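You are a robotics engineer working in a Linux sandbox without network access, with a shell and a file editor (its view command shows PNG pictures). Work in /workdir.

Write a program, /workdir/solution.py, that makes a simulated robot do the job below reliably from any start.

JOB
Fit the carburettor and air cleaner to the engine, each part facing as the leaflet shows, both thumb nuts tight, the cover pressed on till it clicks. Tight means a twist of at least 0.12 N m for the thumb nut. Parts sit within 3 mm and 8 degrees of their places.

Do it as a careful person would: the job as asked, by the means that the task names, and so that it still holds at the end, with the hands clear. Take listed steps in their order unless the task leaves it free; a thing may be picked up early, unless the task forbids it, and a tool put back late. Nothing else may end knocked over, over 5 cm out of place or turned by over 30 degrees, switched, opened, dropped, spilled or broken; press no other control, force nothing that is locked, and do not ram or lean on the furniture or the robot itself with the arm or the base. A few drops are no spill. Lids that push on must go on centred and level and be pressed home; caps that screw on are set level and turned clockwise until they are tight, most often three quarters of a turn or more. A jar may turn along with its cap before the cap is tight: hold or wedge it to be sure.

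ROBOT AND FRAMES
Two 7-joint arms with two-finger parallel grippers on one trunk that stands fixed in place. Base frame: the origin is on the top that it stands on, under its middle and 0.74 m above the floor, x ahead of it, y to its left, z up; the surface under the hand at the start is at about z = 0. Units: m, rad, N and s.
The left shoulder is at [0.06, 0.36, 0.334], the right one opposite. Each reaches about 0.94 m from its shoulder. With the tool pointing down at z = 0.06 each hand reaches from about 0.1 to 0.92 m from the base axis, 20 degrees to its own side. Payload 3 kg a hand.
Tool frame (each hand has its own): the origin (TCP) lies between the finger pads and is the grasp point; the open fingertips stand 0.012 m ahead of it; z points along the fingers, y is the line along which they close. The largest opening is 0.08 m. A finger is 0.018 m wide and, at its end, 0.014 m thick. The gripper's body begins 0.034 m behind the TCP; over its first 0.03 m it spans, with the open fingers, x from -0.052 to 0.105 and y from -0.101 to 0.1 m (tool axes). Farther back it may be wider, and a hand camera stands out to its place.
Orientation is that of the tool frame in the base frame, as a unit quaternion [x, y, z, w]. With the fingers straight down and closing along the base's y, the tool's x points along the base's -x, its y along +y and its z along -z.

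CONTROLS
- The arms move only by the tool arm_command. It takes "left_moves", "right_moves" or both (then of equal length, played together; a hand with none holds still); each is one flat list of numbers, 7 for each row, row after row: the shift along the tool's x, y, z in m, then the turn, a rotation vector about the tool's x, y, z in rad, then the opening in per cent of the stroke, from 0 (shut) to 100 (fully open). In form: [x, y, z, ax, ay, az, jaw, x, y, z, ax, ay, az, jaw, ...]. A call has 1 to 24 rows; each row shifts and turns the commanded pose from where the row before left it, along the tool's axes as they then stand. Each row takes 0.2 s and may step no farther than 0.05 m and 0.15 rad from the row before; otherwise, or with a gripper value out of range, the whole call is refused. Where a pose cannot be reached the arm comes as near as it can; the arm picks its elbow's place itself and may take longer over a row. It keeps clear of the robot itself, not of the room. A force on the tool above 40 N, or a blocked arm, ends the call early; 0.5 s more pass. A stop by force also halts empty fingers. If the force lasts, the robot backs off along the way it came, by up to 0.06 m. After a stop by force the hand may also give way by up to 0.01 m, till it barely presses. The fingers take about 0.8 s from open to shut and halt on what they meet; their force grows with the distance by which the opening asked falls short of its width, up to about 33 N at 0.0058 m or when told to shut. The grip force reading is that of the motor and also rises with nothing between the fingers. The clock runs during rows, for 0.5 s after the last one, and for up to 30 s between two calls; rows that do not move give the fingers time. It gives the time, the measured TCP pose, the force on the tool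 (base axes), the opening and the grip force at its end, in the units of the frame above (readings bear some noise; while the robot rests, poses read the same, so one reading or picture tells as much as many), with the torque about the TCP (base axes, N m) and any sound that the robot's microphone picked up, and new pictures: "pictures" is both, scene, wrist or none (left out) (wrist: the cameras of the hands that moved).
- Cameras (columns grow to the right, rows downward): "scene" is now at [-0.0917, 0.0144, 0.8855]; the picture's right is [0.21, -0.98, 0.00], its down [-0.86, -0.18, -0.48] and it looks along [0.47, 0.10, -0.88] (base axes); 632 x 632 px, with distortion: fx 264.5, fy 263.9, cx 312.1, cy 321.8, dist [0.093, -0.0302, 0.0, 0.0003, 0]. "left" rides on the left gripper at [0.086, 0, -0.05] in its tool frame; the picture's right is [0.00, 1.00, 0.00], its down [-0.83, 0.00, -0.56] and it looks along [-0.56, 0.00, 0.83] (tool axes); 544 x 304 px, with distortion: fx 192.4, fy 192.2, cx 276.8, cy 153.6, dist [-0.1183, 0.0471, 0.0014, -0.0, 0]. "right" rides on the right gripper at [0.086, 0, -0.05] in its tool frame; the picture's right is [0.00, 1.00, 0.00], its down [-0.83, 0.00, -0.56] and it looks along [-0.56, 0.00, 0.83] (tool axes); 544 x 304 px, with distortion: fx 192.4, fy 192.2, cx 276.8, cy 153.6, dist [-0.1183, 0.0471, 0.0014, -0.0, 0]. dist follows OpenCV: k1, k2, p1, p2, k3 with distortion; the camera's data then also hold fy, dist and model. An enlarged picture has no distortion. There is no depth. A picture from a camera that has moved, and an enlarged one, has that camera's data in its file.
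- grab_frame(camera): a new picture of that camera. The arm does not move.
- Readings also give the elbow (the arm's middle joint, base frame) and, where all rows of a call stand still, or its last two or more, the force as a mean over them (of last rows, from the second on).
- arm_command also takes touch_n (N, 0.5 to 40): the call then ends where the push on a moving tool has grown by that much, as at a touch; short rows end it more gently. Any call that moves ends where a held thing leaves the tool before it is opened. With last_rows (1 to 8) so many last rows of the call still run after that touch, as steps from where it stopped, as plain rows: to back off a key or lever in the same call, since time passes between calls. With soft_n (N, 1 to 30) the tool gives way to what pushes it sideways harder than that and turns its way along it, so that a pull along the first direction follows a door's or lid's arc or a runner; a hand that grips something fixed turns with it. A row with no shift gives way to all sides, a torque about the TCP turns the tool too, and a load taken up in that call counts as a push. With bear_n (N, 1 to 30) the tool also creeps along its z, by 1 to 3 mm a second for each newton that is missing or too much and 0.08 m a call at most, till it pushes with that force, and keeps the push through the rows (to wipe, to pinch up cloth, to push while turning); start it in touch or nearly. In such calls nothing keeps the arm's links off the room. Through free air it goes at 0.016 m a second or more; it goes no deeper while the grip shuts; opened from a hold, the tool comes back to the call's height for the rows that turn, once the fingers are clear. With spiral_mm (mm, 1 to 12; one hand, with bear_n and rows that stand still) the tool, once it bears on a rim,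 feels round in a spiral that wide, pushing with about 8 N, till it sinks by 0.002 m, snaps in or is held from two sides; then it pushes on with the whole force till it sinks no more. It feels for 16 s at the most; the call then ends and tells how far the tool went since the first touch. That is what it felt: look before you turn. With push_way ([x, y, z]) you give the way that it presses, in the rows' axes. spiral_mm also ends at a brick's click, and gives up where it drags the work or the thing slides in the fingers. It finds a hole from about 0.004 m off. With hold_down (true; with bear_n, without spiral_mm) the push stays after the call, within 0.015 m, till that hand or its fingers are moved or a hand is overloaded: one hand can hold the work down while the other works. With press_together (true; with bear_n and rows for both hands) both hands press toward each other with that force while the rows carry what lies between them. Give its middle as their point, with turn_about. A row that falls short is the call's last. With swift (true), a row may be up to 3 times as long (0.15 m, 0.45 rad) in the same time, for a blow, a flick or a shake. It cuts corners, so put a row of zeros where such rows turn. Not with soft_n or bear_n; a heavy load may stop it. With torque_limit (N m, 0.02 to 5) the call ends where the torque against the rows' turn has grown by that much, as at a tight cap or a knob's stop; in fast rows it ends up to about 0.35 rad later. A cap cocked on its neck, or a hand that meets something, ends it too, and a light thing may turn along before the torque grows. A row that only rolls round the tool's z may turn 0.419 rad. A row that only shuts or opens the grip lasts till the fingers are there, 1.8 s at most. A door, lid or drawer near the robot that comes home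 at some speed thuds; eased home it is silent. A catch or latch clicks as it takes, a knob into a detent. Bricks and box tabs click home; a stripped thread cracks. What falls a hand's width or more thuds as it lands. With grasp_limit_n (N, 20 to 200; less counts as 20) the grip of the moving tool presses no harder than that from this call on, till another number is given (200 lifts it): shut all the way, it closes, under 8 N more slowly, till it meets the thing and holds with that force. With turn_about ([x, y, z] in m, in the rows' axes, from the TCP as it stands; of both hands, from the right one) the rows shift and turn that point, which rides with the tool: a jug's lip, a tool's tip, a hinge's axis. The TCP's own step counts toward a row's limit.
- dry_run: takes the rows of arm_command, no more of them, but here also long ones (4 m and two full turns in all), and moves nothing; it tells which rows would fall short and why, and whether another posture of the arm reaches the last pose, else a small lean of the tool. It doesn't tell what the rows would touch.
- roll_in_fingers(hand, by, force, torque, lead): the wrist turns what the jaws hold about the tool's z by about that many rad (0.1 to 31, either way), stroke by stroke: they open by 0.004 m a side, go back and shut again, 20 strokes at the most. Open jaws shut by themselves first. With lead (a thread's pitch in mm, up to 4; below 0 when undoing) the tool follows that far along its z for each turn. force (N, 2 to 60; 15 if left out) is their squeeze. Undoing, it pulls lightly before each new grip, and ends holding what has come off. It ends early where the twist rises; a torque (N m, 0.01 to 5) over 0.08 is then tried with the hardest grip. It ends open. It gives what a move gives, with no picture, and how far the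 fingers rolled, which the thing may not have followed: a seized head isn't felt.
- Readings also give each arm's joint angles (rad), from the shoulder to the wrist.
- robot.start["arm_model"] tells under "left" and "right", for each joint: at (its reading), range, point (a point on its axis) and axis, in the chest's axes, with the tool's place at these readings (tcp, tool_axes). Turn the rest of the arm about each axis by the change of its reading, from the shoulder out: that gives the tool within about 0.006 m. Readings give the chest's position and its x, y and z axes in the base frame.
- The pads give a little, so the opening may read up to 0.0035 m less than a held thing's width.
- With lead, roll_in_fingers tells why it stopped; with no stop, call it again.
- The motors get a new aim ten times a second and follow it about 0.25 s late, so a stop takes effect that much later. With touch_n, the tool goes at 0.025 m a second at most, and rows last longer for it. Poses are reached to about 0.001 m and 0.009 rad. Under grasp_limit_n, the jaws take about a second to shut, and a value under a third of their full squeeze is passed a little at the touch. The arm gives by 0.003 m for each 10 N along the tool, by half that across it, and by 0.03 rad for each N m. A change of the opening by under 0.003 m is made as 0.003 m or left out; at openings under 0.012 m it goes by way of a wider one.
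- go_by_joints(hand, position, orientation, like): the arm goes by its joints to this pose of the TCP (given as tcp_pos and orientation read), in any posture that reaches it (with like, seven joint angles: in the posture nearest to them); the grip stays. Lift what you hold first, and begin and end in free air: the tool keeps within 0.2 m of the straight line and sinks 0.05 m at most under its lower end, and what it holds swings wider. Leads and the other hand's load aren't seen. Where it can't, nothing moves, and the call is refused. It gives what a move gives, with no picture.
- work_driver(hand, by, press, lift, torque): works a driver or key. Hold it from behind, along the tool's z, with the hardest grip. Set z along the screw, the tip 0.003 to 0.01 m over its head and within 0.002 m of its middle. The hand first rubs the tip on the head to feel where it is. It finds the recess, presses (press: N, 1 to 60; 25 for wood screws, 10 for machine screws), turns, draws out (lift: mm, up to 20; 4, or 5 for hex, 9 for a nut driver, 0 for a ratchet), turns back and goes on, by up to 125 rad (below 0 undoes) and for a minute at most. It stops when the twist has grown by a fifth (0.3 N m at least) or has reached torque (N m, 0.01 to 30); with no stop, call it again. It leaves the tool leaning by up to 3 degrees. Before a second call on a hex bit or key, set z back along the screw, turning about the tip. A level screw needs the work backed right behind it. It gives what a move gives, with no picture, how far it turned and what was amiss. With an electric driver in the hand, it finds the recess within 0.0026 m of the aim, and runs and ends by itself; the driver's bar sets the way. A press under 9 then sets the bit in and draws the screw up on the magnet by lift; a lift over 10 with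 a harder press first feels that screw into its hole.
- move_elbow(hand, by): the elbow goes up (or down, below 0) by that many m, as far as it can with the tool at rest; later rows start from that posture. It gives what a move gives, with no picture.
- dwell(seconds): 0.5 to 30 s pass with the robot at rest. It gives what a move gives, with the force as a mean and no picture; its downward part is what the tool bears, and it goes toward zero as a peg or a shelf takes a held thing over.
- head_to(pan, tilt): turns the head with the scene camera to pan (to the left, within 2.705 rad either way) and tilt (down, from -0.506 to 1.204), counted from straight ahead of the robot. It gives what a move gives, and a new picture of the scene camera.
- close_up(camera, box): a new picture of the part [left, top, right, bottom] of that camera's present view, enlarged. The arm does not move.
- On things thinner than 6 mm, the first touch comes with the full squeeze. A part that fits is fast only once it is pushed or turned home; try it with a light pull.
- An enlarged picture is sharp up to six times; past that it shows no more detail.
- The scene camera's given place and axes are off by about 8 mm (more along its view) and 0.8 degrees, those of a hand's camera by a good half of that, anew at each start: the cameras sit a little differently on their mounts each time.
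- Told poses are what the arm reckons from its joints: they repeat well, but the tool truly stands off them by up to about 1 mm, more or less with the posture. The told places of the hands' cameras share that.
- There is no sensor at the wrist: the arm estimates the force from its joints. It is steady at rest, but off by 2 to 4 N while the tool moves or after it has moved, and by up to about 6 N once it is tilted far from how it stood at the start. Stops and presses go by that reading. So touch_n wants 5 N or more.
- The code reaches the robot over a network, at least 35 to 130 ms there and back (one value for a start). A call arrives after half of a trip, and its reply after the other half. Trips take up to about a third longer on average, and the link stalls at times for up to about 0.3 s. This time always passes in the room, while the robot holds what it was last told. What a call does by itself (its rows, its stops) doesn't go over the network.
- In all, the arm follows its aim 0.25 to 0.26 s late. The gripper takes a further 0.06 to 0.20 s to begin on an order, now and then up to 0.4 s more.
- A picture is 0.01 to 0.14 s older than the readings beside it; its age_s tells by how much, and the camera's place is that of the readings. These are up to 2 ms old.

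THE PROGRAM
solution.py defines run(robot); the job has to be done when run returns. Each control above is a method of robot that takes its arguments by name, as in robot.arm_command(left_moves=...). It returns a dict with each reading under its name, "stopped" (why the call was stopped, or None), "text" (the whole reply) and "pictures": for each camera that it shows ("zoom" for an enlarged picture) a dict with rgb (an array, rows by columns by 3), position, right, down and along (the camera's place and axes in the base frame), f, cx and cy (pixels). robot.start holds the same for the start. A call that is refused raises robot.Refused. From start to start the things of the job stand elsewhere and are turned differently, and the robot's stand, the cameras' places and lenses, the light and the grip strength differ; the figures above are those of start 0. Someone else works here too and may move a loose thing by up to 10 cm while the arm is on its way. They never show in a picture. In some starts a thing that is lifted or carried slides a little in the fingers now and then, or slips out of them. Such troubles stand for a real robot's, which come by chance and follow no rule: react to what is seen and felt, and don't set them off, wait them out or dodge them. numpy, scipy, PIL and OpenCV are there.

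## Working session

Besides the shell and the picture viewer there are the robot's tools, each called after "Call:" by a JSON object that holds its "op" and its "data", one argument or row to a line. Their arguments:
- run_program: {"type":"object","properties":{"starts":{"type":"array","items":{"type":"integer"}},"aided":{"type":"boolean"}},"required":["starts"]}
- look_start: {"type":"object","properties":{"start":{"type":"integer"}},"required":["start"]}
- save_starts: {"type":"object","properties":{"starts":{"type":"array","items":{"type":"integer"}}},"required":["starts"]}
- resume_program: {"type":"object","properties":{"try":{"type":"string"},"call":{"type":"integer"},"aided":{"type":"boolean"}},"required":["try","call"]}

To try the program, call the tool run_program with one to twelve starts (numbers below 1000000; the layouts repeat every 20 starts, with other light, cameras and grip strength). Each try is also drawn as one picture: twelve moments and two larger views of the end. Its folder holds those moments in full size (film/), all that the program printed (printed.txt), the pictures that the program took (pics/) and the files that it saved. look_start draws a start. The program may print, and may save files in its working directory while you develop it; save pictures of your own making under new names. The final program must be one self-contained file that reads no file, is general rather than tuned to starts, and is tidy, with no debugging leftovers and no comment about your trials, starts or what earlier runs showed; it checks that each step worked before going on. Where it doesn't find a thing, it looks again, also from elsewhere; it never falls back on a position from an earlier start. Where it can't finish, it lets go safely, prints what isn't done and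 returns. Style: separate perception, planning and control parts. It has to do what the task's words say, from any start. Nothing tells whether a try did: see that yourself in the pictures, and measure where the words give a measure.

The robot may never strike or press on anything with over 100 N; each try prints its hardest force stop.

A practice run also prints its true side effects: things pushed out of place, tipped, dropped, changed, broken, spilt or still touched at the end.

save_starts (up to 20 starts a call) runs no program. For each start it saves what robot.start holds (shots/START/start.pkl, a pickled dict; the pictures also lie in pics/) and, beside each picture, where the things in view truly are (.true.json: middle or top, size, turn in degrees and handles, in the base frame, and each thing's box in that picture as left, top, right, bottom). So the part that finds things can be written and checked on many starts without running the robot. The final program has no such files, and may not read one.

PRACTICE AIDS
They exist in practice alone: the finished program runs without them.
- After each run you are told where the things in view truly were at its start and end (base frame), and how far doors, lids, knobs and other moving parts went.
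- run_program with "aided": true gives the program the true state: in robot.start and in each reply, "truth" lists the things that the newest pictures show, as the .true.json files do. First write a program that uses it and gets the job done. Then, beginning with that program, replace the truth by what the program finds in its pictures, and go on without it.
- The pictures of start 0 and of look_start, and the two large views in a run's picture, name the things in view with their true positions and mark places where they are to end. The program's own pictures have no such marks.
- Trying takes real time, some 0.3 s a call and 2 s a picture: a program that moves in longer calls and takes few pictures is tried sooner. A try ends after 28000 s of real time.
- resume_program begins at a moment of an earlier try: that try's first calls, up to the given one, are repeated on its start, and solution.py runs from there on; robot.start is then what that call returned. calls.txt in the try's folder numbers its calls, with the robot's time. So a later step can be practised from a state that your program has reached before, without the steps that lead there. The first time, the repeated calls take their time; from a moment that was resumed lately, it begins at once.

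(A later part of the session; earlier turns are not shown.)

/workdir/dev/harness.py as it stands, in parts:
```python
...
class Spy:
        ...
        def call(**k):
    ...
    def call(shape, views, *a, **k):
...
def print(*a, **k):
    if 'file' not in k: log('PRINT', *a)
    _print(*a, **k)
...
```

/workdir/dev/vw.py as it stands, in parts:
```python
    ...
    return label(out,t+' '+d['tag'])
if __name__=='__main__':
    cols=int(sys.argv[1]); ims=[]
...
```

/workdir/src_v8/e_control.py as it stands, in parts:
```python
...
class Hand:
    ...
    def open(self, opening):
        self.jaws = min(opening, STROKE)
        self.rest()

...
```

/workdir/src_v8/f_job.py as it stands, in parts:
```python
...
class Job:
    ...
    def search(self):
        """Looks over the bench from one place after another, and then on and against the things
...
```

```bash
cd /workdir && for r in 011 012 013; do echo "=== $r"; cut -c1-330 runs/${r}_start19/log.txt | head -40; done; tail -22 runs/013_start19/solution.py | cut -c1-220
```

```text
=== 011
right t 444.9 at [ 0.3752 -0.1282  0.1756] err mm [ 0.2 -0.2  0. ] deg [0. 0. 0.] F [0.4 0.2 1.1] T [-0.21  0.2   0.04] w 0.0254 q [ 0.48 -0.18  0.16  2.73  0.08  0.6  -1.  ]
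right t 446.9 at [ 0.3752 -0.1281  0.1755] err mm [ 0.   0.1 -0.1] deg [0. 0. 0.] F [0.3 0.4 1.5] T [-0.23  0.22  0.03] w 0.015 q [ 0.48 -0.18  0.16  2.73  0.08  0.6  -1.  ]
grip 37.4 [-0.23  0.22  0.03] [('filter', [0.375, -0.149, 0.16], -90.0), ('thumb ', [0.375, -0.128, 0.165], -119.0), ('short ', [0.375, -0.145, 0.09], -90.0)]
0.05 -0.962 [-0.28 -0.02  0.04] [-0.6  2.   1. ] 0.0153  [('filter', [0.375, -0.149, 0.16], -90.0), ('thumb ', [0.375, -0.128, 0.165], -120.0), ('short ', [0.375, -0.145, 0.09], -90.0)]
0.05 -0.908 [-0.22  0.13  0.19] [0.  3.3 0.8] 0.0153  [('filter', [0.375, -0.149, 0.16], -90.0), ('thumb ', [0.375, -0.128, 0.165], -120.0), ('short ', [0.375, -0.145, 0.09], -90.0)]
0.05 -0.852 [-0.21  0.35  0.12] [1.9 0.5 1.4] 0.0153  [('filter', [0.375, -0.149, 0.16], -90.0), ('thumb ', [0.375, -0.128, 0.165], -120.0), ('short ', [0.375, -0.145, 0.09], -90.0)]
0.05 -0.813 [-0.25 -0.06  0.23] [-0.4  2.1  1.5] 0.0153  [('filter', [0.375, -0.149, 0.16], -90.0), ('thumb ', [0.375, -0.128, 0.165], -121.0), ('short ', [0.375, -0.145, 0.09], -90.0)]
0.05 -0.763 [-0.13 -0.14  0.17] [0.2 1.1 0.7] 0.015  [('filter', [0.375, -0.149, 0.16], -90.0), ('thumb ', [0.375, -0.128, 0.165], -121.0), ('short ', [0.375, -0.145, 0.09], -90.0)]
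0.05 -0.712 [-0.29  0.02  0.12] [ 0.7  3.  -0.7] 0.015  [('filter', [0.375, -0.149, 0.16], -90.0), ('thumb ', [0.375, -0.128, 0.165], -121.0), ('short ', [0.375, -0.145, 0.09], -90.0)]
0.05 -0.663 [-0.33  0.15  0.02] [0.4 2.  1. ] 0.0151  [('filter', [0.375, -0.149, 0.16], -90.0), ('thumb ', [0.375, -0.128, 0.165], -121.0), ('short ', [0.375, -0.145, 0.09], -90.0)]
0.05 -0.62 [-0.44  0.09  0.06] [0.1 2.7 1.5] 0.0151  [('filter', [0.375, -0.149, 0.16], -90.0), ('thumb ', [0.375, -0.128, 0.165], -121.0), ('short ', [0.375, -0.145, 0.09], -90.0)]
0.05 -0.565 [-0.39  0.09  0.14] [0.4 2.5 1.1] 0.015  [('filter', [0.375, -0.149, 0.16], -90.0), ('thumb ', [0.375, -0.128, 0.165], -122.0), ('short ', [0.375, -0.145, 0.09], -90.0)]
0.05 -0.522 [-0.39  0.12  0.05] [0.6 1.9 0.1] 0.015  [('filter', [0.375, -0.149, 0.16], -90.0), ('thumb ', [0.375, -0.128, 0.165], -122.0), ('short ', [0.375, -0.145, 0.09], -90.0)]
0.1 -0.414 [-0.12 -0.11  0.16] [-1.1  0.6 -0.2] 0.0147  [('filter', [0.375, -0.149, 0.16], -90.0), ('thumb ', [0.375, -0.128, 0.165], -122.0), ('short ', [0.375, -0.145, 0.09], -90.0)]
0.1 -0.318 [-0.39  0.05  0.14] [0.1 2.9 0.7] 0.015  [('filter', [0.375, -0.149, 0.16], -90.0), ('thumb ', [0.375, -0.128, 0.165], -122.0), ('short ', [0.375, -0.145, 0.09], -90.0)]
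0.1 -0.222 [-0.37  0.13  0.31] [0.1 2.5 0.7] 0.0149  [('filter', [0.375, -0.149, 0.16], -90.0), ('thumb ', [0.375, -0.128, 0.165], -123.0), ('short ', [0.375, -0.145, 0.09], -90.0)]
0.1 -0.129 [-0.29  0.    0.03] [0.3 4.5 0.9] 0.0153  [('filter', [0.375, -0.149, 0.16], -90.0), ('thumb ', [0.375, -0.128, 0.165], -123.0), ('short ', [0.375, -0.145, 0.09], -90.0)]
-0.05 -0.166 [-0.29  0.08 -0.2 ] [0.1 2.1 1.4] 0.015  [('filter', [0.375, -0.149, 0.16], -90.0), ('thumb ', [0.375, -0.128, 0.165], -122.0), ('short ', [0.375, -0.145, 0.09], -90.0)]
-0.05 -0.216 [-0.23  0.04 -0.03] [0.7 2.7 0.5] 0.015  [('filter', [0.375, -0.149, 0.16], -90.0), ('thumb ', [0.375, -0.128, 0.165], -122.0), ('short ', [0.375, -0.145, 0.09], -90.0)]
-0.05 -0.265 [ 0.08 -0.09 -0.1 ] [0.3 1.7 1.9] 0.0151  [('filter', [0.375, -0.149, 0.16], -90.0), ('thumb ', [0.375, -0.128, 0.165], -121.0), ('short ', [0.375, -0.145, 0.09], -90.0)]
-0.05 -0.314 [-0.31  0.09 -0.08] [0.4 2.  1.5] 0.0151  [('filter', [0.375, -0.149, 0.16], -90.0), ('thumb ', [0.375, -0.128, 0.165], -121.0), ('short ', [0.375, -0.145, 0.09], -90.0)]
-0.05 -0.37 [-0.25  0.12 -0.17] [0.  1.  0.9] 0.015  [('filter', [0.375, -0.149, 0.16], -90.0), ('thumb ', [0.375, -0.128, 0.165], -120.0), ('short ', [0.375, -0.145, 0.09], -90.0)]
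-0.05 -0.412 [-0.25 -0.08 -0.1 ] [-0.6  0.8  0.4] 0.015  [('filter', [0.375, -0.149, 0.16], -90.0), ('thumb ', [0.375, -0.128, 0.165], -119.0), ('short ', [0.375, -0.145, 0.09], -90.0)]
-0.05 -0.454 [-0.16 -0.01 -0.13] [-0.1  1.2  1.5] 0.015  [('filter', [0.375, -0.15, 0.16], -90.0), ('thumb ', [0.375, -0.128, 0.165], -118.0), ('short ', [0.375, -0.145, 0.09], -90.0)]
-0.05 -0.504 [-0.21 -0.17  0.01] [-1.   1.5  0.8] 0.015  [('filter', [0.375, -0.15, 0.16], -90.0), ('thumb ', [0.375, -0.128, 0.165], -116.0), ('short ', [0.375, -0.145, 0.09], -90.0)]
-0.05 -0.557 [-0.23 -0.15  0.03] [-0.7  1.7  0.8] 0.015  [('filter', [0.375, -0.15, 0.16], -90.0), ('thumb ', [0.375, -0.128, 0.165], -113.0), ('short ', [0.375, -0.145, 0.09], -90.0)]
-0.05 -0.604 [-0.35 -0.14  0.14] [-0.2  2.7 -0.1] 0.0147  [('filter', [0.375, -0.15, 0.16], -90.0), ('thumb ', [0.375, -0.128, 0.165], -111.0), ('short ', [0.375, -0.145, 0.09], -90.0)]
-0.1 -0.703 [-0.33 -0.34 -0.13] [-0.7  2.4  0.4] 0.0147  [('filter', [0.376, -0.15, 0.16], -90.0), ('thumb ', [0.375, -0.128, 0.165], -105.0), ('short ', [0.375, -0.145, 0.09], -90.0)]
-0.1 -0.798 [-0.11 -0.15 -0.02] [-0.1  1.5  1.5] 0.0147  [('filter', [0.376, -0.15, 0.16], -90.0), ('thumb ', [0.375, -0.128, 0.165], -100.0), ('short ', [0.375, -0.145, 0.09], -90.0)]
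-0.1 -0.894 [-0.12 -0.16  0.02] [-0.9 -0.3  0.3] 0.0147  [('filter', [0.376, -0.15, 0.16], -90.0), ('thumb ', [0.375, -0.128, 0.165], -94.0), ('short ', [0.375, -0.145, 0.09], -90.0)]
-0.1 -0.995 [-0.31 -0.32  0.05] [-1.9  1.6  0.8] 0.0147  [('filter', [0.376, -0.15, 0.16], -90.0), ('thumb ', [0.375, -0.128, 0.165], -88.0), ('short ', [0.375, -0.145, 0.09], -90.0)]
-0.1 -1.094 [-0.14 -0.35  0.03] [-0.3  1.4  1. ] 0.0147  [('filter', [0.376, -0.15, 0.16], -90.0), ('thumb ', [0.375, -0.128, 0.165], -83.0), ('short ', [0.375, -0.145, 0.09], -90.0)]
-0.1 -1.197 [-0.24 -0.03  0.21] [0.  2.  2.1] 0.0147  [('filter', [0.376, -0.15, 0.16], -90.0), ('thumb ', [0.375, -0.128, 0.165], -77.0), ('short ', [0.375, -0.145, 0.09], -90.0)]
=== 012
6.28 0.15 396.5 [ 0.3752 -0.128   0.1759] [-0.15  0.17  0.08] 0.025 the twist at the wrist rose to the torque asked for fingers rolled: 2.862 | strokes: 4 | stopped: the twist at the wrist rose to the torque asked for [('thumb ', [0.375, -0.128, 0.165], -115.0)]
3 0.15 408.9 [ 0.3751 -0.1281  0.1758] [-0.16  0.17 -0.15] 0.025 the twist at the wrist rose to the torque asked for fingers rolled: 0.035 | strokes: 2 | stopped: the twist at the wrist rose to the torque asked for [('thumb ', [0.375, -0.128, 0.165], -118.0)]
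3 0.2 420.0 [ 0.3752 -0.1282  0.1755] [-0.17  0.25  0.08] 0.025 None fingers rolled: 3.002 | strokes: 2 [('thumb ', [0.375, -0.128, 0.165], -124.0)]
3 0.3 447.6 [ 0.3751 -0.1279  0.1747] [-0.01  0.13  0.13] 0.0253 None fingers rolled: 3.002 | strokes: 3 [('thumb ', [0.375, -0.128, 0.165], -127.0)]
3 0.1 467.2 [ 0.3751 -0.128   0.1744] [-0.12  0.07 -0.05] 0.0249 the twist at the wrist rose to the torque asked for fingers rolled: 0.0 | strokes: 2 | stopped: the twist at the wrist rose to the torque asked for [('thumb ', [0.375, -0.128, 0.165], -126.0)]
right t 468.0 at [ 0.3749 -0.1281  0.1798] err mm [-0.2 -0.1  0.3] deg [0.1  0.05 0.  ] F [0.3 1.5 0.1] T [-0.19  0.19 -0.28] w 0.0249 q [ 0.42 -0.2   0.23  2.74  0.09  0.59 -0.42]
right t 470.0 at [ 0.3749 -0.1281  0.1797] err mm [ 0.   0.  -0.1] deg [0. 0. 0.] F [0.3 1.4 0.4] T [-0.19  0.14 -0.33] w 0.0147 q [ 0.42 -0.2   0.23  2.74  0.09  0.59 -0.42]
grip 36.6 [-0.19  0.14 -0.33] [('thumb ', [0.375, -0.128, 0.165], -126.0)]
[ 0.375  -0.1281  0.1797] [-2.4 -0.8  8.6] 0.0147 None 
[ 0.375  -0.1281  0.1797] [-5.3 -2.5 16.7] 0.0147 None 
[ 0.375  -0.1281  0.1797] [-7.5 -4.1 24.3] 0.0147 None 
[ 0.375  -0.1281  0.1797] [-9.9 -5.7 32.2] 0.0147 None 
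STOP stopped in row 2 (right hand): the force on the tool passed its limit at 44 N (the readings are from after the stop); the commanded pose is now the measured one
[ 0.375  -0.128   0.1797] [0.3 1.5 0.9] 0.0147 stopped in row 2 (right hand): the force on the tool passed its limit at 44 N (the readings are from after the stop); the commanded pose is now the measured one stops so far: 1, the hardest at 44 N | stopped in row 2 (right hand): the force on the tool passed its limit at 44 N (the 
right t 476.8 at [ 0.375  -0.128   0.1797] err mm [0. 0. 0.] deg [0. 0. 0.] F [0.  1.3 0.3] T [-0.25  0.16 -0.29] w 0.0257 q [ 0.41 -0.2   0.23  2.74  0.09  0.58 -0.42]
[('thumb ', [0.375, -0.128, 0.165], -126.0)]
=== 013
right t 445.7 at [ 0.375  -0.128   0.1746] err mm [0. 0. 0.] deg [0. 0. 0.] F [-0.5  1.8  1. ] T [-0.38  0.11  0.1 ] w 0.0254 q [ 0.48 -0.17  0.16  2.73  0.08  0.6  -1.  ]
right t 446.4 at [ 0.3752 -0.1281  0.1776] err mm [0.1 0.  0.1] deg [0. 0. 0.] F [-0.8  1.9  0.2] T [-0.37  0.05 -0.15] w 0.0254 q [ 0.48 -0.18  0.16  2.73  0.08  0.61 -1.  ]
right t 448.2 at [ 0.3752 -0.128   0.1776] err mm [0.  0.1 0. ] deg [0. 0. 0.] F [-0.7  1.8  0.3] T [-0.34  0.05 -0.15] w 0.0254 q [ 0.48 -0.18  0.16  2.73  0.08  0.61 -1.  ]
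RES depth 0.008 jaw 32 grip 0.0 mean 0.052 sd 0.089 [('thumb ', [0.375, -0.128, 0.165], -119.0)]
right t 480.6 at [ 0.3751 -0.1283  0.1772] err mm [0.  0.1 0. ] deg [-0.    0.   -0.11] F [0.9 2.1 2. ] T [-0.35  0.17  0.14] w 0.0254 q [ 0.3  -0.19  0.34  2.73  0.15  0.61  0.54]
right t 483.6 at [ 0.3751 -0.1281  0.1775] err mm [0.  0.2 0.3] deg [0.57 0.08 0.16] F [ 2.6  1.3 -0.1] T [-0.04  0.21  0.04] w 0.0254 q [ 0.47 -0.18  0.17  2.73  0.07  0.61 -0.99]
right t 485.4 at [ 0.3751 -0.1281  0.1775] err mm [0. 0. 0.] deg [0.   0.   0.32] F [2.5 1.6 0. ] T [-0.07  0.2   0.04] w 0.0254 q [ 0.47 -0.18  0.17  2.73  0.07  0.61 -0.98]
right t 490.5 at [ 0.375  -0.1282  0.1776] err mm [0. 0. 0.] deg [-0.   -0.   -0.15] F [0.1 1.7 0.3] T [-0.29  0.04  0.08] w 0.0254 q [ 0.41 -0.18  0.23  2.73  0.1   0.61 -0.41]
right t 492.2 at [ 0.3751 -0.1282  0.1775] err mm [ 0.  -0.1  0. ] deg [0.   0.16 0.16] F [0.3 1.5 1.1] T [-0.27  0.23 -0.01] w 0.0254 q [ 0.48 -0.18  0.17  2.73  0.08  0.6  -1.  ]
right t 493.9 at [ 0.3751 -0.1282  0.1776] err mm [0.  0.  0.1] deg [ 0.   -0.    0.16] F [0.1 1.4 1.2] T [-0.25  0.22 -0.03] w 0.0254 q [ 0.47 -0.18  0.17  2.73  0.08  0.6  -0.99]
STOP stopped in row 3 (right hand): the torque grew by the amount asked; the commanded pose is now the measured one
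right t 496.6 at [ 0.3751 -0.1282  0.1774] err mm [ 0.   0.1 -0.1] deg [0. 0. 0.] F [1.2 1.9 0.7] T [-0.22  0.18  0.21] w 0.0254 q [ 0.47 -0.18  0.17  2.73  0.08  0.6  -0.94]
right t 497.4 at [ 0.3751 -0.1282  0.1774] err mm [ 0.  -0.1 -0.1] deg [ 0.08  0.24 -0.16] F [-0.8  1.2  0.5] T [-0.19 -0.14  0.04] w 0.0254 q [ 0.48 -0.18  0.16  2.73  0.08  0.6  -1.  ]
RES limit 0.1 [np.float64(0.57), np.float64(0.06)] [('thumb ', [0.375, -0.128, 0.165], -119.0)] stopped in row 3 (right hand): the torque grew by the amount asked; the commande
right t 499.2 at [ 0.3751 -0.1282  0.1774] err mm [0. 0. 0.] deg [-0.08 -0.08  0.  ] F [-0.6  1.4  0.6] T [-0.21 -0.11  0.03] w 0.0254 q [ 0.48 -0.18  0.17  2.73  0.08  0.6  -1.  ]
right t 504.7 at [ 0.3751 -0.1284  0.1777] err mm [0.  0.  0.1] deg [-0.   0.  -0.1] F [1.  0.6 0.9] T [-0.22  0.21  0.08] w 0.0254 q [ 0.41 -0.18  0.23  2.73  0.1   0.61 -0.42]
right t 506.3 at [ 0.3754 -0.1275  0.1775] err mm [0.3 0.6 0. ] deg [0.16 0.16 0.16] F [0.1 2.  0.1] T [-0.25  0.09  0.11] w 0.0254 q [ 0.48 -0.18  0.17  2.73  0.08  0.61 -1.  ]
right t 508.1 at [ 0.3755 -0.1276  0.1775] err mm [ 0.1 -0.1  0. ] deg [0. 0. 0.] F [0.2 2.2 0.2] T [-0.24  0.08  0.1 ] w 0.0254 q [ 0.47 -0.18  0.17  2.73  0.08  0.61 -0.99]
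right t 513.6 at [ 0.3754 -0.1276  0.1777] err mm [0.  0.1 0. ] deg [0. 0. 0.] F [0.2 1.7 0.4] T [-0.21  0.17  0.07] w 0.0254 q [ 0.41 -0.18  0.23  2.73  0.11  0.6  -0.42]
right t 515.1 at [ 0.3754 -0.1278  0.1774] err mm [ 0.3  0.3 -0.1] deg [ 0.08 -0.24 -0.33] F [0.6 0.2 0. ] T [-0.15  0.17 -0.12] w 0.0254 q [ 0.48 -0.18  0.16  2.73  0.08  0.61 -1.01]
RES limit 0.15 [np.float64(0.58), np.float64(0.57)] [('thumb ', [0.375, -0.128, 0.165], -119.0)] 
right t 517.0 at [ 0.3755 -0.1278  0.1775] err mm [0.1 0.  0.1] deg [0.   0.16 0.32] F [ 0.5  0.1 -0.2] T [-0.15  0.15 -0.1 ] w 0.0254 q [ 0.47 -0.18  0.17  2.73  0.08  0.61 -1.  ]
STOP stopped in row 6 (right hand): the torque grew by the amount asked; the commanded pose is now the measured one
right t 520.6 at [ 0.3754 -0.1279  0.1772] err mm [0. 0. 0.] deg [0. 0. 0.] F [-0.6  0.8  0.8] T [-0.13  0.05  0.07] w 0.0254 q [ 0.45 -0.18  0.19  2.73  0.09  0.61 -0.81]
right t 521.6 at [ 0.3754 -0.1279  0.1771] err mm [ 0.3  0.2 -0.4] deg [-0.32  0.    0.  ] F [1.4 0.6 0.8] T [-0.1   0.24  0.03] w 0.0254 q [ 0.48 -0.18  0.16  2.73  0.09  0.6  -1.01]
right t 523.4 at [ 0.3754 -0.128   0.1771] err mm [ 0.  -0.1  0. ] deg [ 0.08 -0.08  0.16] F [1.4 0.5 0.8] T [-0.08  0.23  0.04] w 0.0254 q [ 0.48 -0.18  0.16  2.73  0.09  0.6  -1.01]
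right t 528.5 at [ 0.3752 -0.1281  0.1776] err mm [0.  0.1 0. ] deg [-0.   0.  -0.1] F [0.5 0.4 0.2] T [-0.03  0.16  0.09] w 0.0254 q [ 0.41 -0.18  0.23  2.73  0.12  0.61 -0.43]
right t 530.1 at [ 0.3751 -0.1279  0.1774] err mm [ 0.   0.2 -0.1] deg [ 0.24  0.24 -0.16] F [0.2 1.9 0. ] T [-0.07  0.04 -0.03] w 0.0254 q [ 0.47 -0.18  0.17  2.73  0.07  0.6  -1.  ]
RES limit 0.2 [np.float64(0.19), np.float64(0.58)] [('thumb ', [0.375, -0.128, 0.165], -119.0)] 
right t 531.9 at [ 0.3752 -0.128   0.1773] err mm [ 0.1 -0.1 -0.1] deg [0.   0.   0.16] F [0.4 1.9 0.1] T [-0.08  0.07 -0.03] w 0.0254 q [ 0.47 -0.18  0.17  2.73  0.07  0.6  -0.99]
right t 537.4 at [ 0.375  -0.1281  0.1775] err mm [0. 0. 0.] deg [0. 0. 0.] F [0.1 0.  0.7] T [-0.17 -0.04  0.02] w 0.0254 q [ 0.41 -0.18  0.24  2.73  0.1   0.61 -0.42]
right t 539.0 at [ 0.3751 -0.1281  0.1773] err mm [ 0.   0.  -0.2] deg [ 0.32 -0.16 -0.33] F [0.4 1.5 0. ] T [-0.14  0.   -0.03] w 0.0254 q [ 0.47 -0.18  0.17  2.73  0.08  0.61 -1.  ]
right t 540.7 at [ 0.3751 -0.1281  0.1773] err mm [0. 0. 0.] deg [-0.08  0.08  0.16] F [0.6 1.5 0. ] T [-0.15  0.03 -0.02] w 0.0254 q [ 0.47 -0.18  0.17  2.73  0.08  0.61 -1.  ]
right t 545.9 at [ 0.3751 -0.1281  0.1772] err mm [ 0.   0.  -0.1] deg [ 0.1   0.05 -0.16] F [0.6 2.3 0.6] T [-0.32  0.14 -0.04] w 0.0254 q [ 0.41 -0.18  0.24  2.73  0.1   0.61 -0.41]
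right t 547.4 at [ 0.3752 -0.1279  0.1782] err mm [0.1 0.2 0.7] deg [-0.33  0.16 -0.16] F [-0.4  1.2 -0.1] T [-0.07  0.24 -0.01] w 0.0254 q [ 0.48 -0.18  0.16  2.74  0.09  0.6  -1.01]
RES limit 0.25 [np.float64(0.57), np.float64(0.59)] [('thumb ', [0.375, -0.128, 0.165], -119.0)] 
right t 549.3 at [ 0.3752 -0.1281  0.1781] err mm [ 0.  -0.2 -0.1] deg [ 0.17 -0.    0.32] F [-0.4  1.2 -0.1] T [-0.09  0.23 -0.01] w 0.0254 q [ 0.48 -0.18  0.17  2.73  0.09  0.6  -1.  ]
right t 554.8 at [ 0.375  -0.128   0.1776] err mm [0. 0. 0.] deg [-0.    0.   -0.15] F [-0.3  1.7  1.2] T [-0.28  0.14  0.13] w 0.0254 q [ 0.41 -0.18  0.23  2.73  0.11  0.6  -0.42]
right t 556.3 at [ 0.3749 -0.1278  0.1779] err mm [-0.2  0.3  0.4] deg [ 0.16  0.   -0.16] F [1.6 0.7 1.7] T [-0.05  0.26 -0.02] w 0.0254 q [ 0.47 -0.18  0.17  2.73  0.08  0.61 -1.  ]
right t 558.1 at [ 0.3751 -0.1279  0.1781] err mm [ 0.2 -0.1  0.2] deg [-0.08  0.08  0.16] F [1.5 0.6 1.4] T [-0.05  0.22 -0.02] w 0.0254 q [ 0.47 -0.18  0.17  2.73  0.08  0.61 -1.  ]
def nut(robot):
    z=robot.close_up(camera='right',box=[200,100,340,250])
    return [ (t['name'][:6],t['centre'],t['yaw']) for t in z['truth'] if t['name'] in('thumb nut',) and t['centre'][0]>0.3]
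def run(robot):
    A=Arm(robot,'right')
    r=robot.dwell(seconds=0.5); A.read(r)
    p0=np.array([0.3751,-0.1281,0]); R0=A.R.copy()
    for depth in (0.008,0.015):
      for jaw in (32,0):
        A.move(jaw=32,hold=4); A.move(p0+[0,0,0.1735+0.012-depth],R0)
        r=A.move(jaw=jaw,hold=5,grasp_limit_n=200); T=[]
        for k in range(40):
            r=A.send([[0,0,0,0,0,0.04,jaw]]); T.append(A.T[2])
        log('RES depth',depth,'jaw',jaw,'grip',r['right_grip_force'],'mean',np.mean(T[3:]).round(3),'sd',np.std(T[3:]).round(3),nut(robot))
        A.move(jaw=32,hold=4); A.move(None,R0)
        for tl in (0.1,0.15,0.2,0.25,0.3,0.4):
            out=[]
            for k in range(2):
                A.move(jaw=jaw,hold=5); q=A.q[6]
                r=A.send([[0,0,0,0,0,0.04,jaw]]*15,torque_limit=tl); out.append(round(A.q[6]-q,2))
                A.move(jaw=32,hold=4); A.move(p0+[0,0,0.1735+0.012-depth],R0)
            log('RES limit',tl,out,nut(robot),extra(r)[:80])
```

```bash
cd /workdir && python3 - <<'E'
import glob,re,numpy as np
G={}
for f in sorted(glob.glob('runs/02[1789]_start*/log.txt')):
    g={'l':[],'r':[]}
    for l in open(f):
        m=re.search(r"#\d+ ([lr]) arm \d+ .* w (\S+) g (\d+)",l)
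        if m and 13<float(m.group(2))<17.5 and int(m.group(3))>15: g[m.group(1)].append(int(m.group(3)))
    print(f.split('/')[1],{k:(max(v) if v else None) for k,v in g.items()},end=' ; ')
E
grep -n "NUT" src/b_catalogue.py | head; sed -n '/^NUT/,/^$/p' src/b_catalogue.py
```

```text
021_start80 {'l': None, 'r': 32} ; 021_start81 {'l': 42, 'r': 43} ; 021_start82 {'l': 40, 'r': 39} ; 021_start83 {'l': 38, 'r': None} ; 021_start84 {'l': 40, 'r': None} ; 021_start88 {'l': 46, 'r': 45} ; 021_start89 {'l': None, 'r': 39} ; 021_start90 {'l': None, 'r': 38} ; 021_start93 {'l': 38, 'r': 39} ; 021_start94 {'l': 38, 'r': 38} ; 021_start95 {'l': 40, 'r': 40} ; 021_start98 {'l': None, 'r': 36} ; 027_start117 {'l': 46, 'r': None} ; 027_start118 {'l': None, 'r': 32} ; 027_start119 {'l': 35, 'r': None} ; 027_start120 {'l': 35, 'r': 34} ; 027_start121 {'l': 34, 'r': 33} ; 027_start122 {'l': None, 'r': 43} ; 027_start123 {'l': 32, 'r': None} ; 027_start124 {'l': 43, 'r': None} ; 027_start125 {'l': 40, 'r': None} ; 027_start126 {'l': 37, 'r': 37} ; 027_start127 {'l': 36, 'r': None} ; 027_start128 {'l': 31, 'r': 31} ; 028_start129 {'l': None, 'r': 34} ; 028_start130 {'l': None, 'r': 46} ; 028_start131 {'l': 44, 'r': None} ; 028_start132 {'l': 40, 'r': None} ; 028_start133 {'l': None, 'r': 42} ; 028_start134 {'l': 36, 'r': 36} ; 028_start135 {'l': 38, 'r': None} ; 028_start136 {'l': None, 'r': 34} ; 028_start137 {'l': 30, 'r': None} ; 028_start138 {'l': None, 'r': 32} ; 028_start139 {'l': 43, 'r': None} ; 028_start140 {'l': None, 'r': 37} ; 029_start141 {'l': 42, 'r': 42} ; 029_start142 {'l': 36, 'r': 37} ; 029_start143 {'l': 38, 'r': None} ; 029_start144 {'l': 38, 'r': None} ; 029_start145 {'l': 30, 'r': None} ; 029_start146 {'l': 28, 'r': 28} ; 029_start147 {'l': 42, 'r': None} ; 029_start148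 {'l': 35, 'r': 34} ; 029_start149 {'l': None, 'r': 36} ; 029_start150 {'l': None, 'r': 30} ; 029_start151 {'l': 33, 'r': None} ; 029_start152 {'l': 35, 'r': 35} ; 186:NUT = Shape(
194:NUT_BANDS = ((1.5, 2.5, 3.5), (12.5, 13.5, 14.5))       # heights in the plain band and in the knurling
236:    Step(NUT, 58.5, 67.5, x=STUD_X),
237:    Step(NUT, 58.5, 67.5, x=-STUD_X),
NUT = Shape(
    'thumb nut', [('yellow', np.vstack([ring_of_points(z, 6) for z in (8.5, 17)]))], 17,
    rests=(ON_SIDE,), layings=(0, 28, 90, 120, 180), proof=0.8, squeeze=200,
    edges=[circle(16.7, 7.9, spacing=1.3), circle(17, 4.1), circle(0.3, 7.9, spacing=1.3), circle(0, 4.1)],
    shafts=[(0, 8, 1, 16)], solids=[prism(0, 17, 7.9)],
    grips=[Grip((0, 0, 12), 0, 16, margin=6), Grip((0, 0, 5), 0, 16, margin=6, cost=1),
           *(Grip((0, 0, 8.5), angle, width, margin=6, roll=90, swing=23, spare=True, cost=cost)
             for angle, width, cost in ((0, 17, 1), (25, 20, 3), (-25, 20, 3), (65, 20, 3), (-65, 20, 3)))])
NUT_BANDS = ((1.5, 2.5, 3.5), (12.5, 13.5, 14.5))       # heights in the plain band and in the knurling
```

```bash
cd /workdir && cat > dev/pc.py <<'E'
# montage of the zoom pictures of given calls of a run: pc.py cols RUN call...
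import sys,glob,cv2,numpy as np
def pictures(run):
    calls=[l.split() for l in open(f'/workdir/runs/{run}/calls.txt') if l[0].isdigit()]
    z=sorted(glob.glob(f'/workdir/runs/{run}/pics/*_zoom.png'),key=lambda f:int(f.split('/')[-1].split('_')[0]))
    c=[(int(l[0]),float(l[1])) for l in calls if l[3]=='close_up']
    assert len(c)==len(z),(len(c),len(z))
    return {n:(t,f) for (n,t),f in zip(c,z)},calls
def tile(f,label,w=420,h=300):
    im=cv2.imread(f); s=min(w/im.shape[1],h/im.shape[0]); im=cv2.resize(im,None,fx=s,fy=s,interpolation=cv2.INTER_AREA)
    o=np.zeros((h,w,3),np.uint8); o[:im.shape[0],:im.shape[1]]=im
    cv2.putText(o,label,(4,16),0,0.5,(0,255,255),1,cv2.LINE_AA); return o
def sheet(T,cols,out='/workdir/pics/a.png'):
    T=T+[np.zeros_like(T[0])]*(-len(T)%cols)
    cv2.imwrite(out,np.vstack([np.hstack(T[i:i+cols]) for i in range(0,len(T),cols)]))
if __name__=='__main__':
    P,_=pictures(sys.argv[2])
    sheet([tile(P[int(n)][1],f'#{n} {P[int(n)][0]} s',420,240) for n in sys.argv[3:]],int(sys.argv[1]))
E
python3 dev/pc.py 3 030_start162 94 98 100 124 129 131 156 161 163 && echo ok; cat dev/x3.py | cut -c1-220; grep -h -i "FRIC" runs/018*/log.txt | cut -c1-260 | head -40
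```

```text
ok
# measure the axial slip force of the pads on the first tightened nut
_tighten = Job.tighten
def tighten(self, part, nut):
    _tighten(self, part, nut)
    if part.step.x < 0: return
    hand = self.hand; seat = self.scene.seat(part.step); top = hand.aim
    tool = frame(seat[:3, 3] + (0, 0, NUT.height + 7 * MM), top[:3, :3])
    hand.glide(shift(z=0.02) @ tool); hand.feel(tool); hand.shut(200); log('FRICTION'); z0 = hand.pose[2, 3]
    for k in range(12):
        hand.play([[0, 0, 0.0015, 0, 0, 0, 0], [0] * 7, [0] * 7])
        if hand.stopped or z0 - hand.pose[2, 3] > 0.0035: break
    hand.aim = hand.pose; hand.open(0.026); hand.glide(top)
Job.tighten = tighten
 349.4 FRICTION
 656.4 FRICTION
 354.6 FRICTION
 405.9 FRICTION
 362.4 FRICTION
 605.2 FRICTION
 365.3 FRICTION
 445.1 FRICTION
 394.5 FRICTION
 446.1 FRICTION
 366.4 FRICTION
```

View /workdir/pics/a.png

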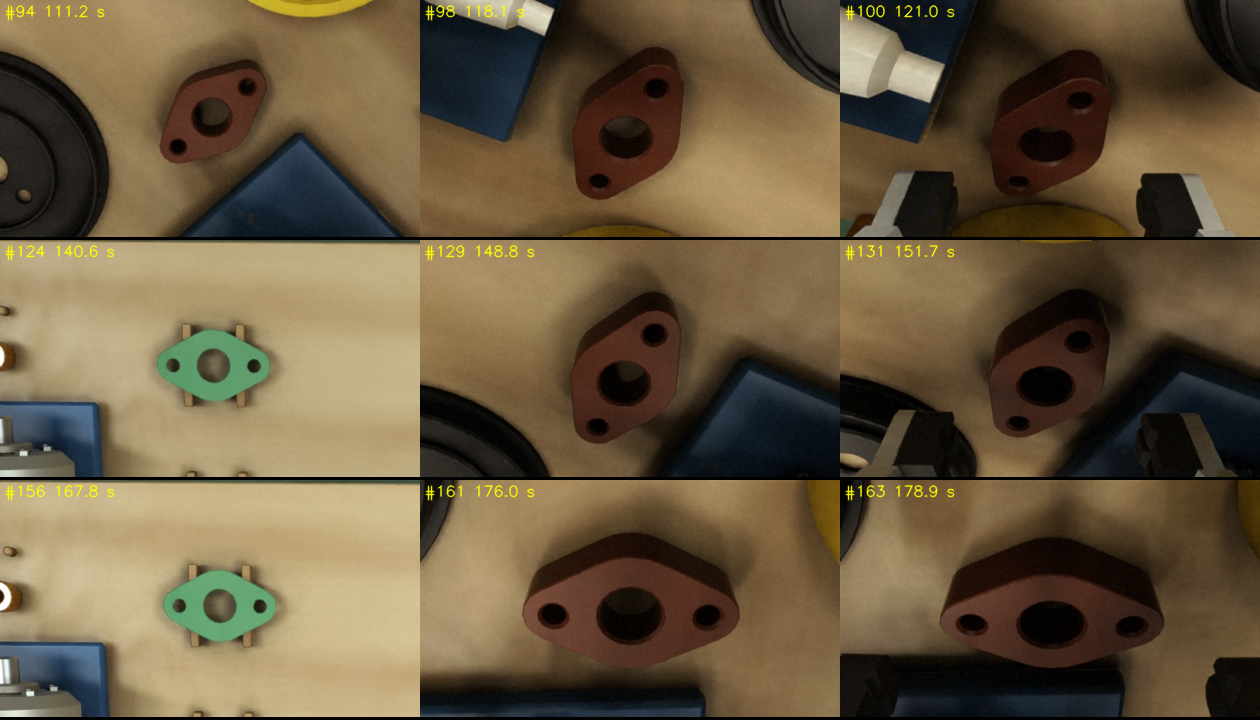

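```bash
cd /workdir && for f in runs/018*/log.txt; do grep -q FRICTION $f && { echo $f; grep -A13 FRICTION $f | grep -oE "p \[[^]]*\] F \[[^]]*\] w \S+ g [0-9]+" | sed -E 's/p \[ *\S+ +\S+ +(\S+) *\] F \[ *\S+ +\S+ +(\S+) *\] w \S+ g /\1\/\2\/g/' | tr '\n' ' '; echo; }; done
```

```text
runs/018_start61/log.txt
180.1/2.7/g33 180.1/6.8/g33 180.1/9.4/g33 180.1/13.8/g33 180.1/16.5/g33 180.1/21.2/g33 180.1/23./g33 180./27.8/g33 180./29.9/g33 179.9/34.6/g33 179.8/36.9/g33 179.9/0.3/g33 179.9/0.1/g0 
runs/018_start64/log.txt
180.9/4.4/g39 180.9/9.5/g39 180.8/12./g39 180.8/17.2/g39 180.3/19.2/g40 180./21.7/g40 179.9/25.1/g39 179.9/30.4/g39 179.9/33./g39 179.9/2.5/g39 179.8/0.2/g0 245.6/-0.8/g0 
runs/018_start66/log.txt
179.5/0.9/g31 179.5/5.5/g31 179.5/7.7/g31 179.5/12.3/g32 179.4/14.3/g31 179./15.4/g31 177.8/16.6/g32 176.6/17.3/g31 175.1/18.1/g31 175./-1./g0 236.2/-0.9/g0 180./1.7/g31 180./6.2/g31 180./8.7/g31 180./12.9/g31 180./15.5/g31 180./20.2/g31 180./22.5/g32 180./27.2/g31 180./27.9/g32 180./32.7/g31 180./35.1/g31 180./-0.9/g31 179.9/-1.1/g0 
runs/018_start68/log.txt
181./2.6/g34 181./7./g34 181./9.5/g34 181./14.2/g34 181./16.4/g34 180.5/20.6/g34 180.5/23.7/g34 180.3/26./g35 180.2/30.8/g34 180.2/32.5/g34 180.2/1.2/g35 180.2/1.7/g0 245.9/-2.2/g0 
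runs/018_start69/log.txt
180.5/3.5/g38 180.5/8.1/g38 180.5/10.6/g38 180.5/15.2/g38 180.4/17.5/g38 179.3/19.8/g38 179.2/21.6/g38 179.2/24.1/g38 179.2/28.5/g38 179.1/31.1/g38 179.1/35.4/g38 179.2/2.3/g38 179.1/1.5/g0 
runs/018_start71/log.txt
180.4/2.6/g31 180.4/7.4/g31 180.4/10.1/g30 180.3/15.3/g31 180.1/17.3/g31 179.7/18.4/g31 179.7/21.6/g31 179.6/26.8/g31 179.6/29.3/g31 179.5/34.3/g31 179.5/35.9/g31 179.6/0./g31 179.5/-0.7/g0 
runs/018_start73/log.txt
181.1/2.4/g43 181.1/6.9/g43 181.1/9.4/g43 181.1/14.7/g43 181.1/16.5/g43 181./21./g43 181./23.3/g43 180.5/26.6/g43 180.4/29.9/g43 180.4/32.4/g43 180.4/-0.2/g43 180.3/-0.1/g0 245.4/-0.8/g0 
runs/018_start74/log.txt
179.6/2.9/g34 179.6/5.3/g34 179.6/10.6/g34 179.5/12.3/g34 179.5/16.6/g34 179.5/19./g34 178.7/21.6/g34 177.7/21.9/g34 176.4/22.3/g34 175.5/22.6/g34 175.4/1./g0 234.9/-1.6/g0 180.1/1.6/g34 180.1/7.2/g34 180.1/8.8/g34 180.1/13.7/g34 180.1/16.1/g35 180.1/20.7/g34 180.1/23.1/g34 180.1/28.5/g34 180./30.4/g34 180./32.1/g34 180.1/0.6/g34 180./-0.7/g0 244.8/0./g0 
runs/018_start78/log.txt
180.1/2.6/g41 180./7.5/g42 180./9./g41 180./13.5/g41 180./15.5/g41 179.7/19.9/g41 179.6/22.4/g41 179.6/27.1/g41 179.5/29.4/g41 179.5/34.3/g41 179.4/36.4/g41 179.6/1./g41 179.5/-0.6/g0 
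```

```bash
cd /workdir && cat > solution.py <<'E'
def run(robot):
    s = robot.start
    print(s['text'][:1800])
    for cam in ('right', 'scene'):
        robot.grab_frame(camera=cam)
E
```

```text
(no output)
```

Call:
{"op": "resume_program", "data": {
  "try": "030_start162",
  "call": 133,
  "aided": true
}}

```text
start 162: the program ran to its end; ended at 154 s after 2 calls; force stops 1, the hardest at 60 N; side effects: none; picture: runs/031_start162/film.png
truly, at the start (base frame, m): intake gasket middle [0.29, 0.225, 0.02], turned -90.0 degrees; insulator block middle [0.217, 0.388, 0.015], turned 115.0 degrees; baffle plate middle [0.299, 0.415, 0.031], turned -90.0 degrees; intake gasket middle [0.37, 0.225, 0.02], turned -90.0 degrees; new carburettor middle [0.428, 0.365, 0.027], turned 95.0 degrees; filter base middle [0.437, -0.145, 0.017], turned -90.0 degrees; pleated element middle [0.462, -0.328, 0.026], turned 109.0 degrees; pre-filter sleeve middle [0.233, -0.131, 0.025], turned 93.0 degrees; thumb nut middle [0.286, 0.106, 0.019], turned -172.0 degrees; thumb nut middle [0.229, -0.039, 0.019], turned -91.0 degrees; filter cover middle [0.254, -0.317, 0.037], turned 65.0 degrees; intake leaflet middle [0.648, 0.048, 0.133], turned -92.0 degrees; towel middle [0.338, 0.604, 0.022], its own corners [[0.307, 0.686, 0.003], [0.23, 0.609, 0.008], [0.449, 0.548, 0.003], [0.395, 0.674, 0.021]], 25% lying open; short engine middle [0.375, 0.055, 0.09], turned -90.0 degrees
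truly, at the end (base frame, m): intake gasket middle [0.29, 0.225, 0.02], turned -90.0 degrees; insulator block middle [0.334, -0.087, 0.018], turned -3.0 degrees; baffle plate middle [0.299, 0.415, 0.031], turned -90.0 degrees; intake gasket middle [0.375, 0.05, 0.099], turned -90.0 degrees; new carburettor middle [0.428, 0.365, 0.027], turned 95.0 degrees; filter base middle [0.437, -0.145, 0.017], turned -90.0 degrees; pleated element middle [0.462, -0.328, 0.026], turned 109.0 degrees; pre-filter sleeve middle [0.233, -0.131, 0.025], turned 93.0 degrees; thumb nut middle [0.286, 0.106, 0.019], turned -172.0 degrees; thumb nut middle [0.229, -0.039, 0.019], turned -91.0 degrees; filter cover middle [0.254, -0.317, 0.037], turned 65.0 degrees; intake kit board middle [0.375, 0.05, 0.01], turned -90.0 degrees; short engine middle [0.375, 0.055, 0.09], turned -90.0 degrees; intake leaflet middle [0.648, 0.048, 0.133], turned -92.0 degrees; towel middle [0.338, 0.604, 0.022], its own corners [[0.307, 0.686, 0.003], [0.23, 0.609, 0.008], [0.449, 0.548, 0.003], [0.395, 0.674, 0.021]], 25% lying open
time_s: 153.9
left_tcp_pos: [0.2997, 0.66, 0.3802]
left_orientation: [-0.434, 0.901, -0.001, 0.002]
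left_force: [0.6, -0.4, 0.5]
left_ft_torque: [0.17, 0.08, 0.02]
left_gripper_width: 0.0699
left_grip_force: 0.0
left_joint angles: [-0.934, -0.545, 0.03, 2.48, 0.021, 1.203, -0.016]
left_elbow: [0.007, 0.2842, 0.6471]
right_tcp_pos: [0.3343, -0.0861, 0.0351]
right_orientation: [-0.213, 0.977, -0.004, -0.006]
right_force: [-0.6, -1.1, -0.5]
right_ft_torque: [0.18, -0.23, -0.08]
right_gripper_width: 0.054
right_grip_force: 0.0
right_joint angles: [0.705, 0.293, 0.054, 2.716, -0.105, 0.15, 0.431]
right_elbow: [0.187, -0.2458, 0.613]
right joints allow a turn about the tool's z of: [2.618, -4.887]
chest position: [0.0, -0.0, 0.3341]
chest axes: [[1.0, 0.0, 0.0], [0.0, 1.0, 0.0], [0.0, 0.0, 1.0]]
head pan, tilt: [0.028, 1.105]
stops so far: 1, the hardest at 60 N
stopped in row 4 (right hand): the force on the tool passed its limit at 60 N (the readings are from after the stop); the commanded pose is now the measured one
```

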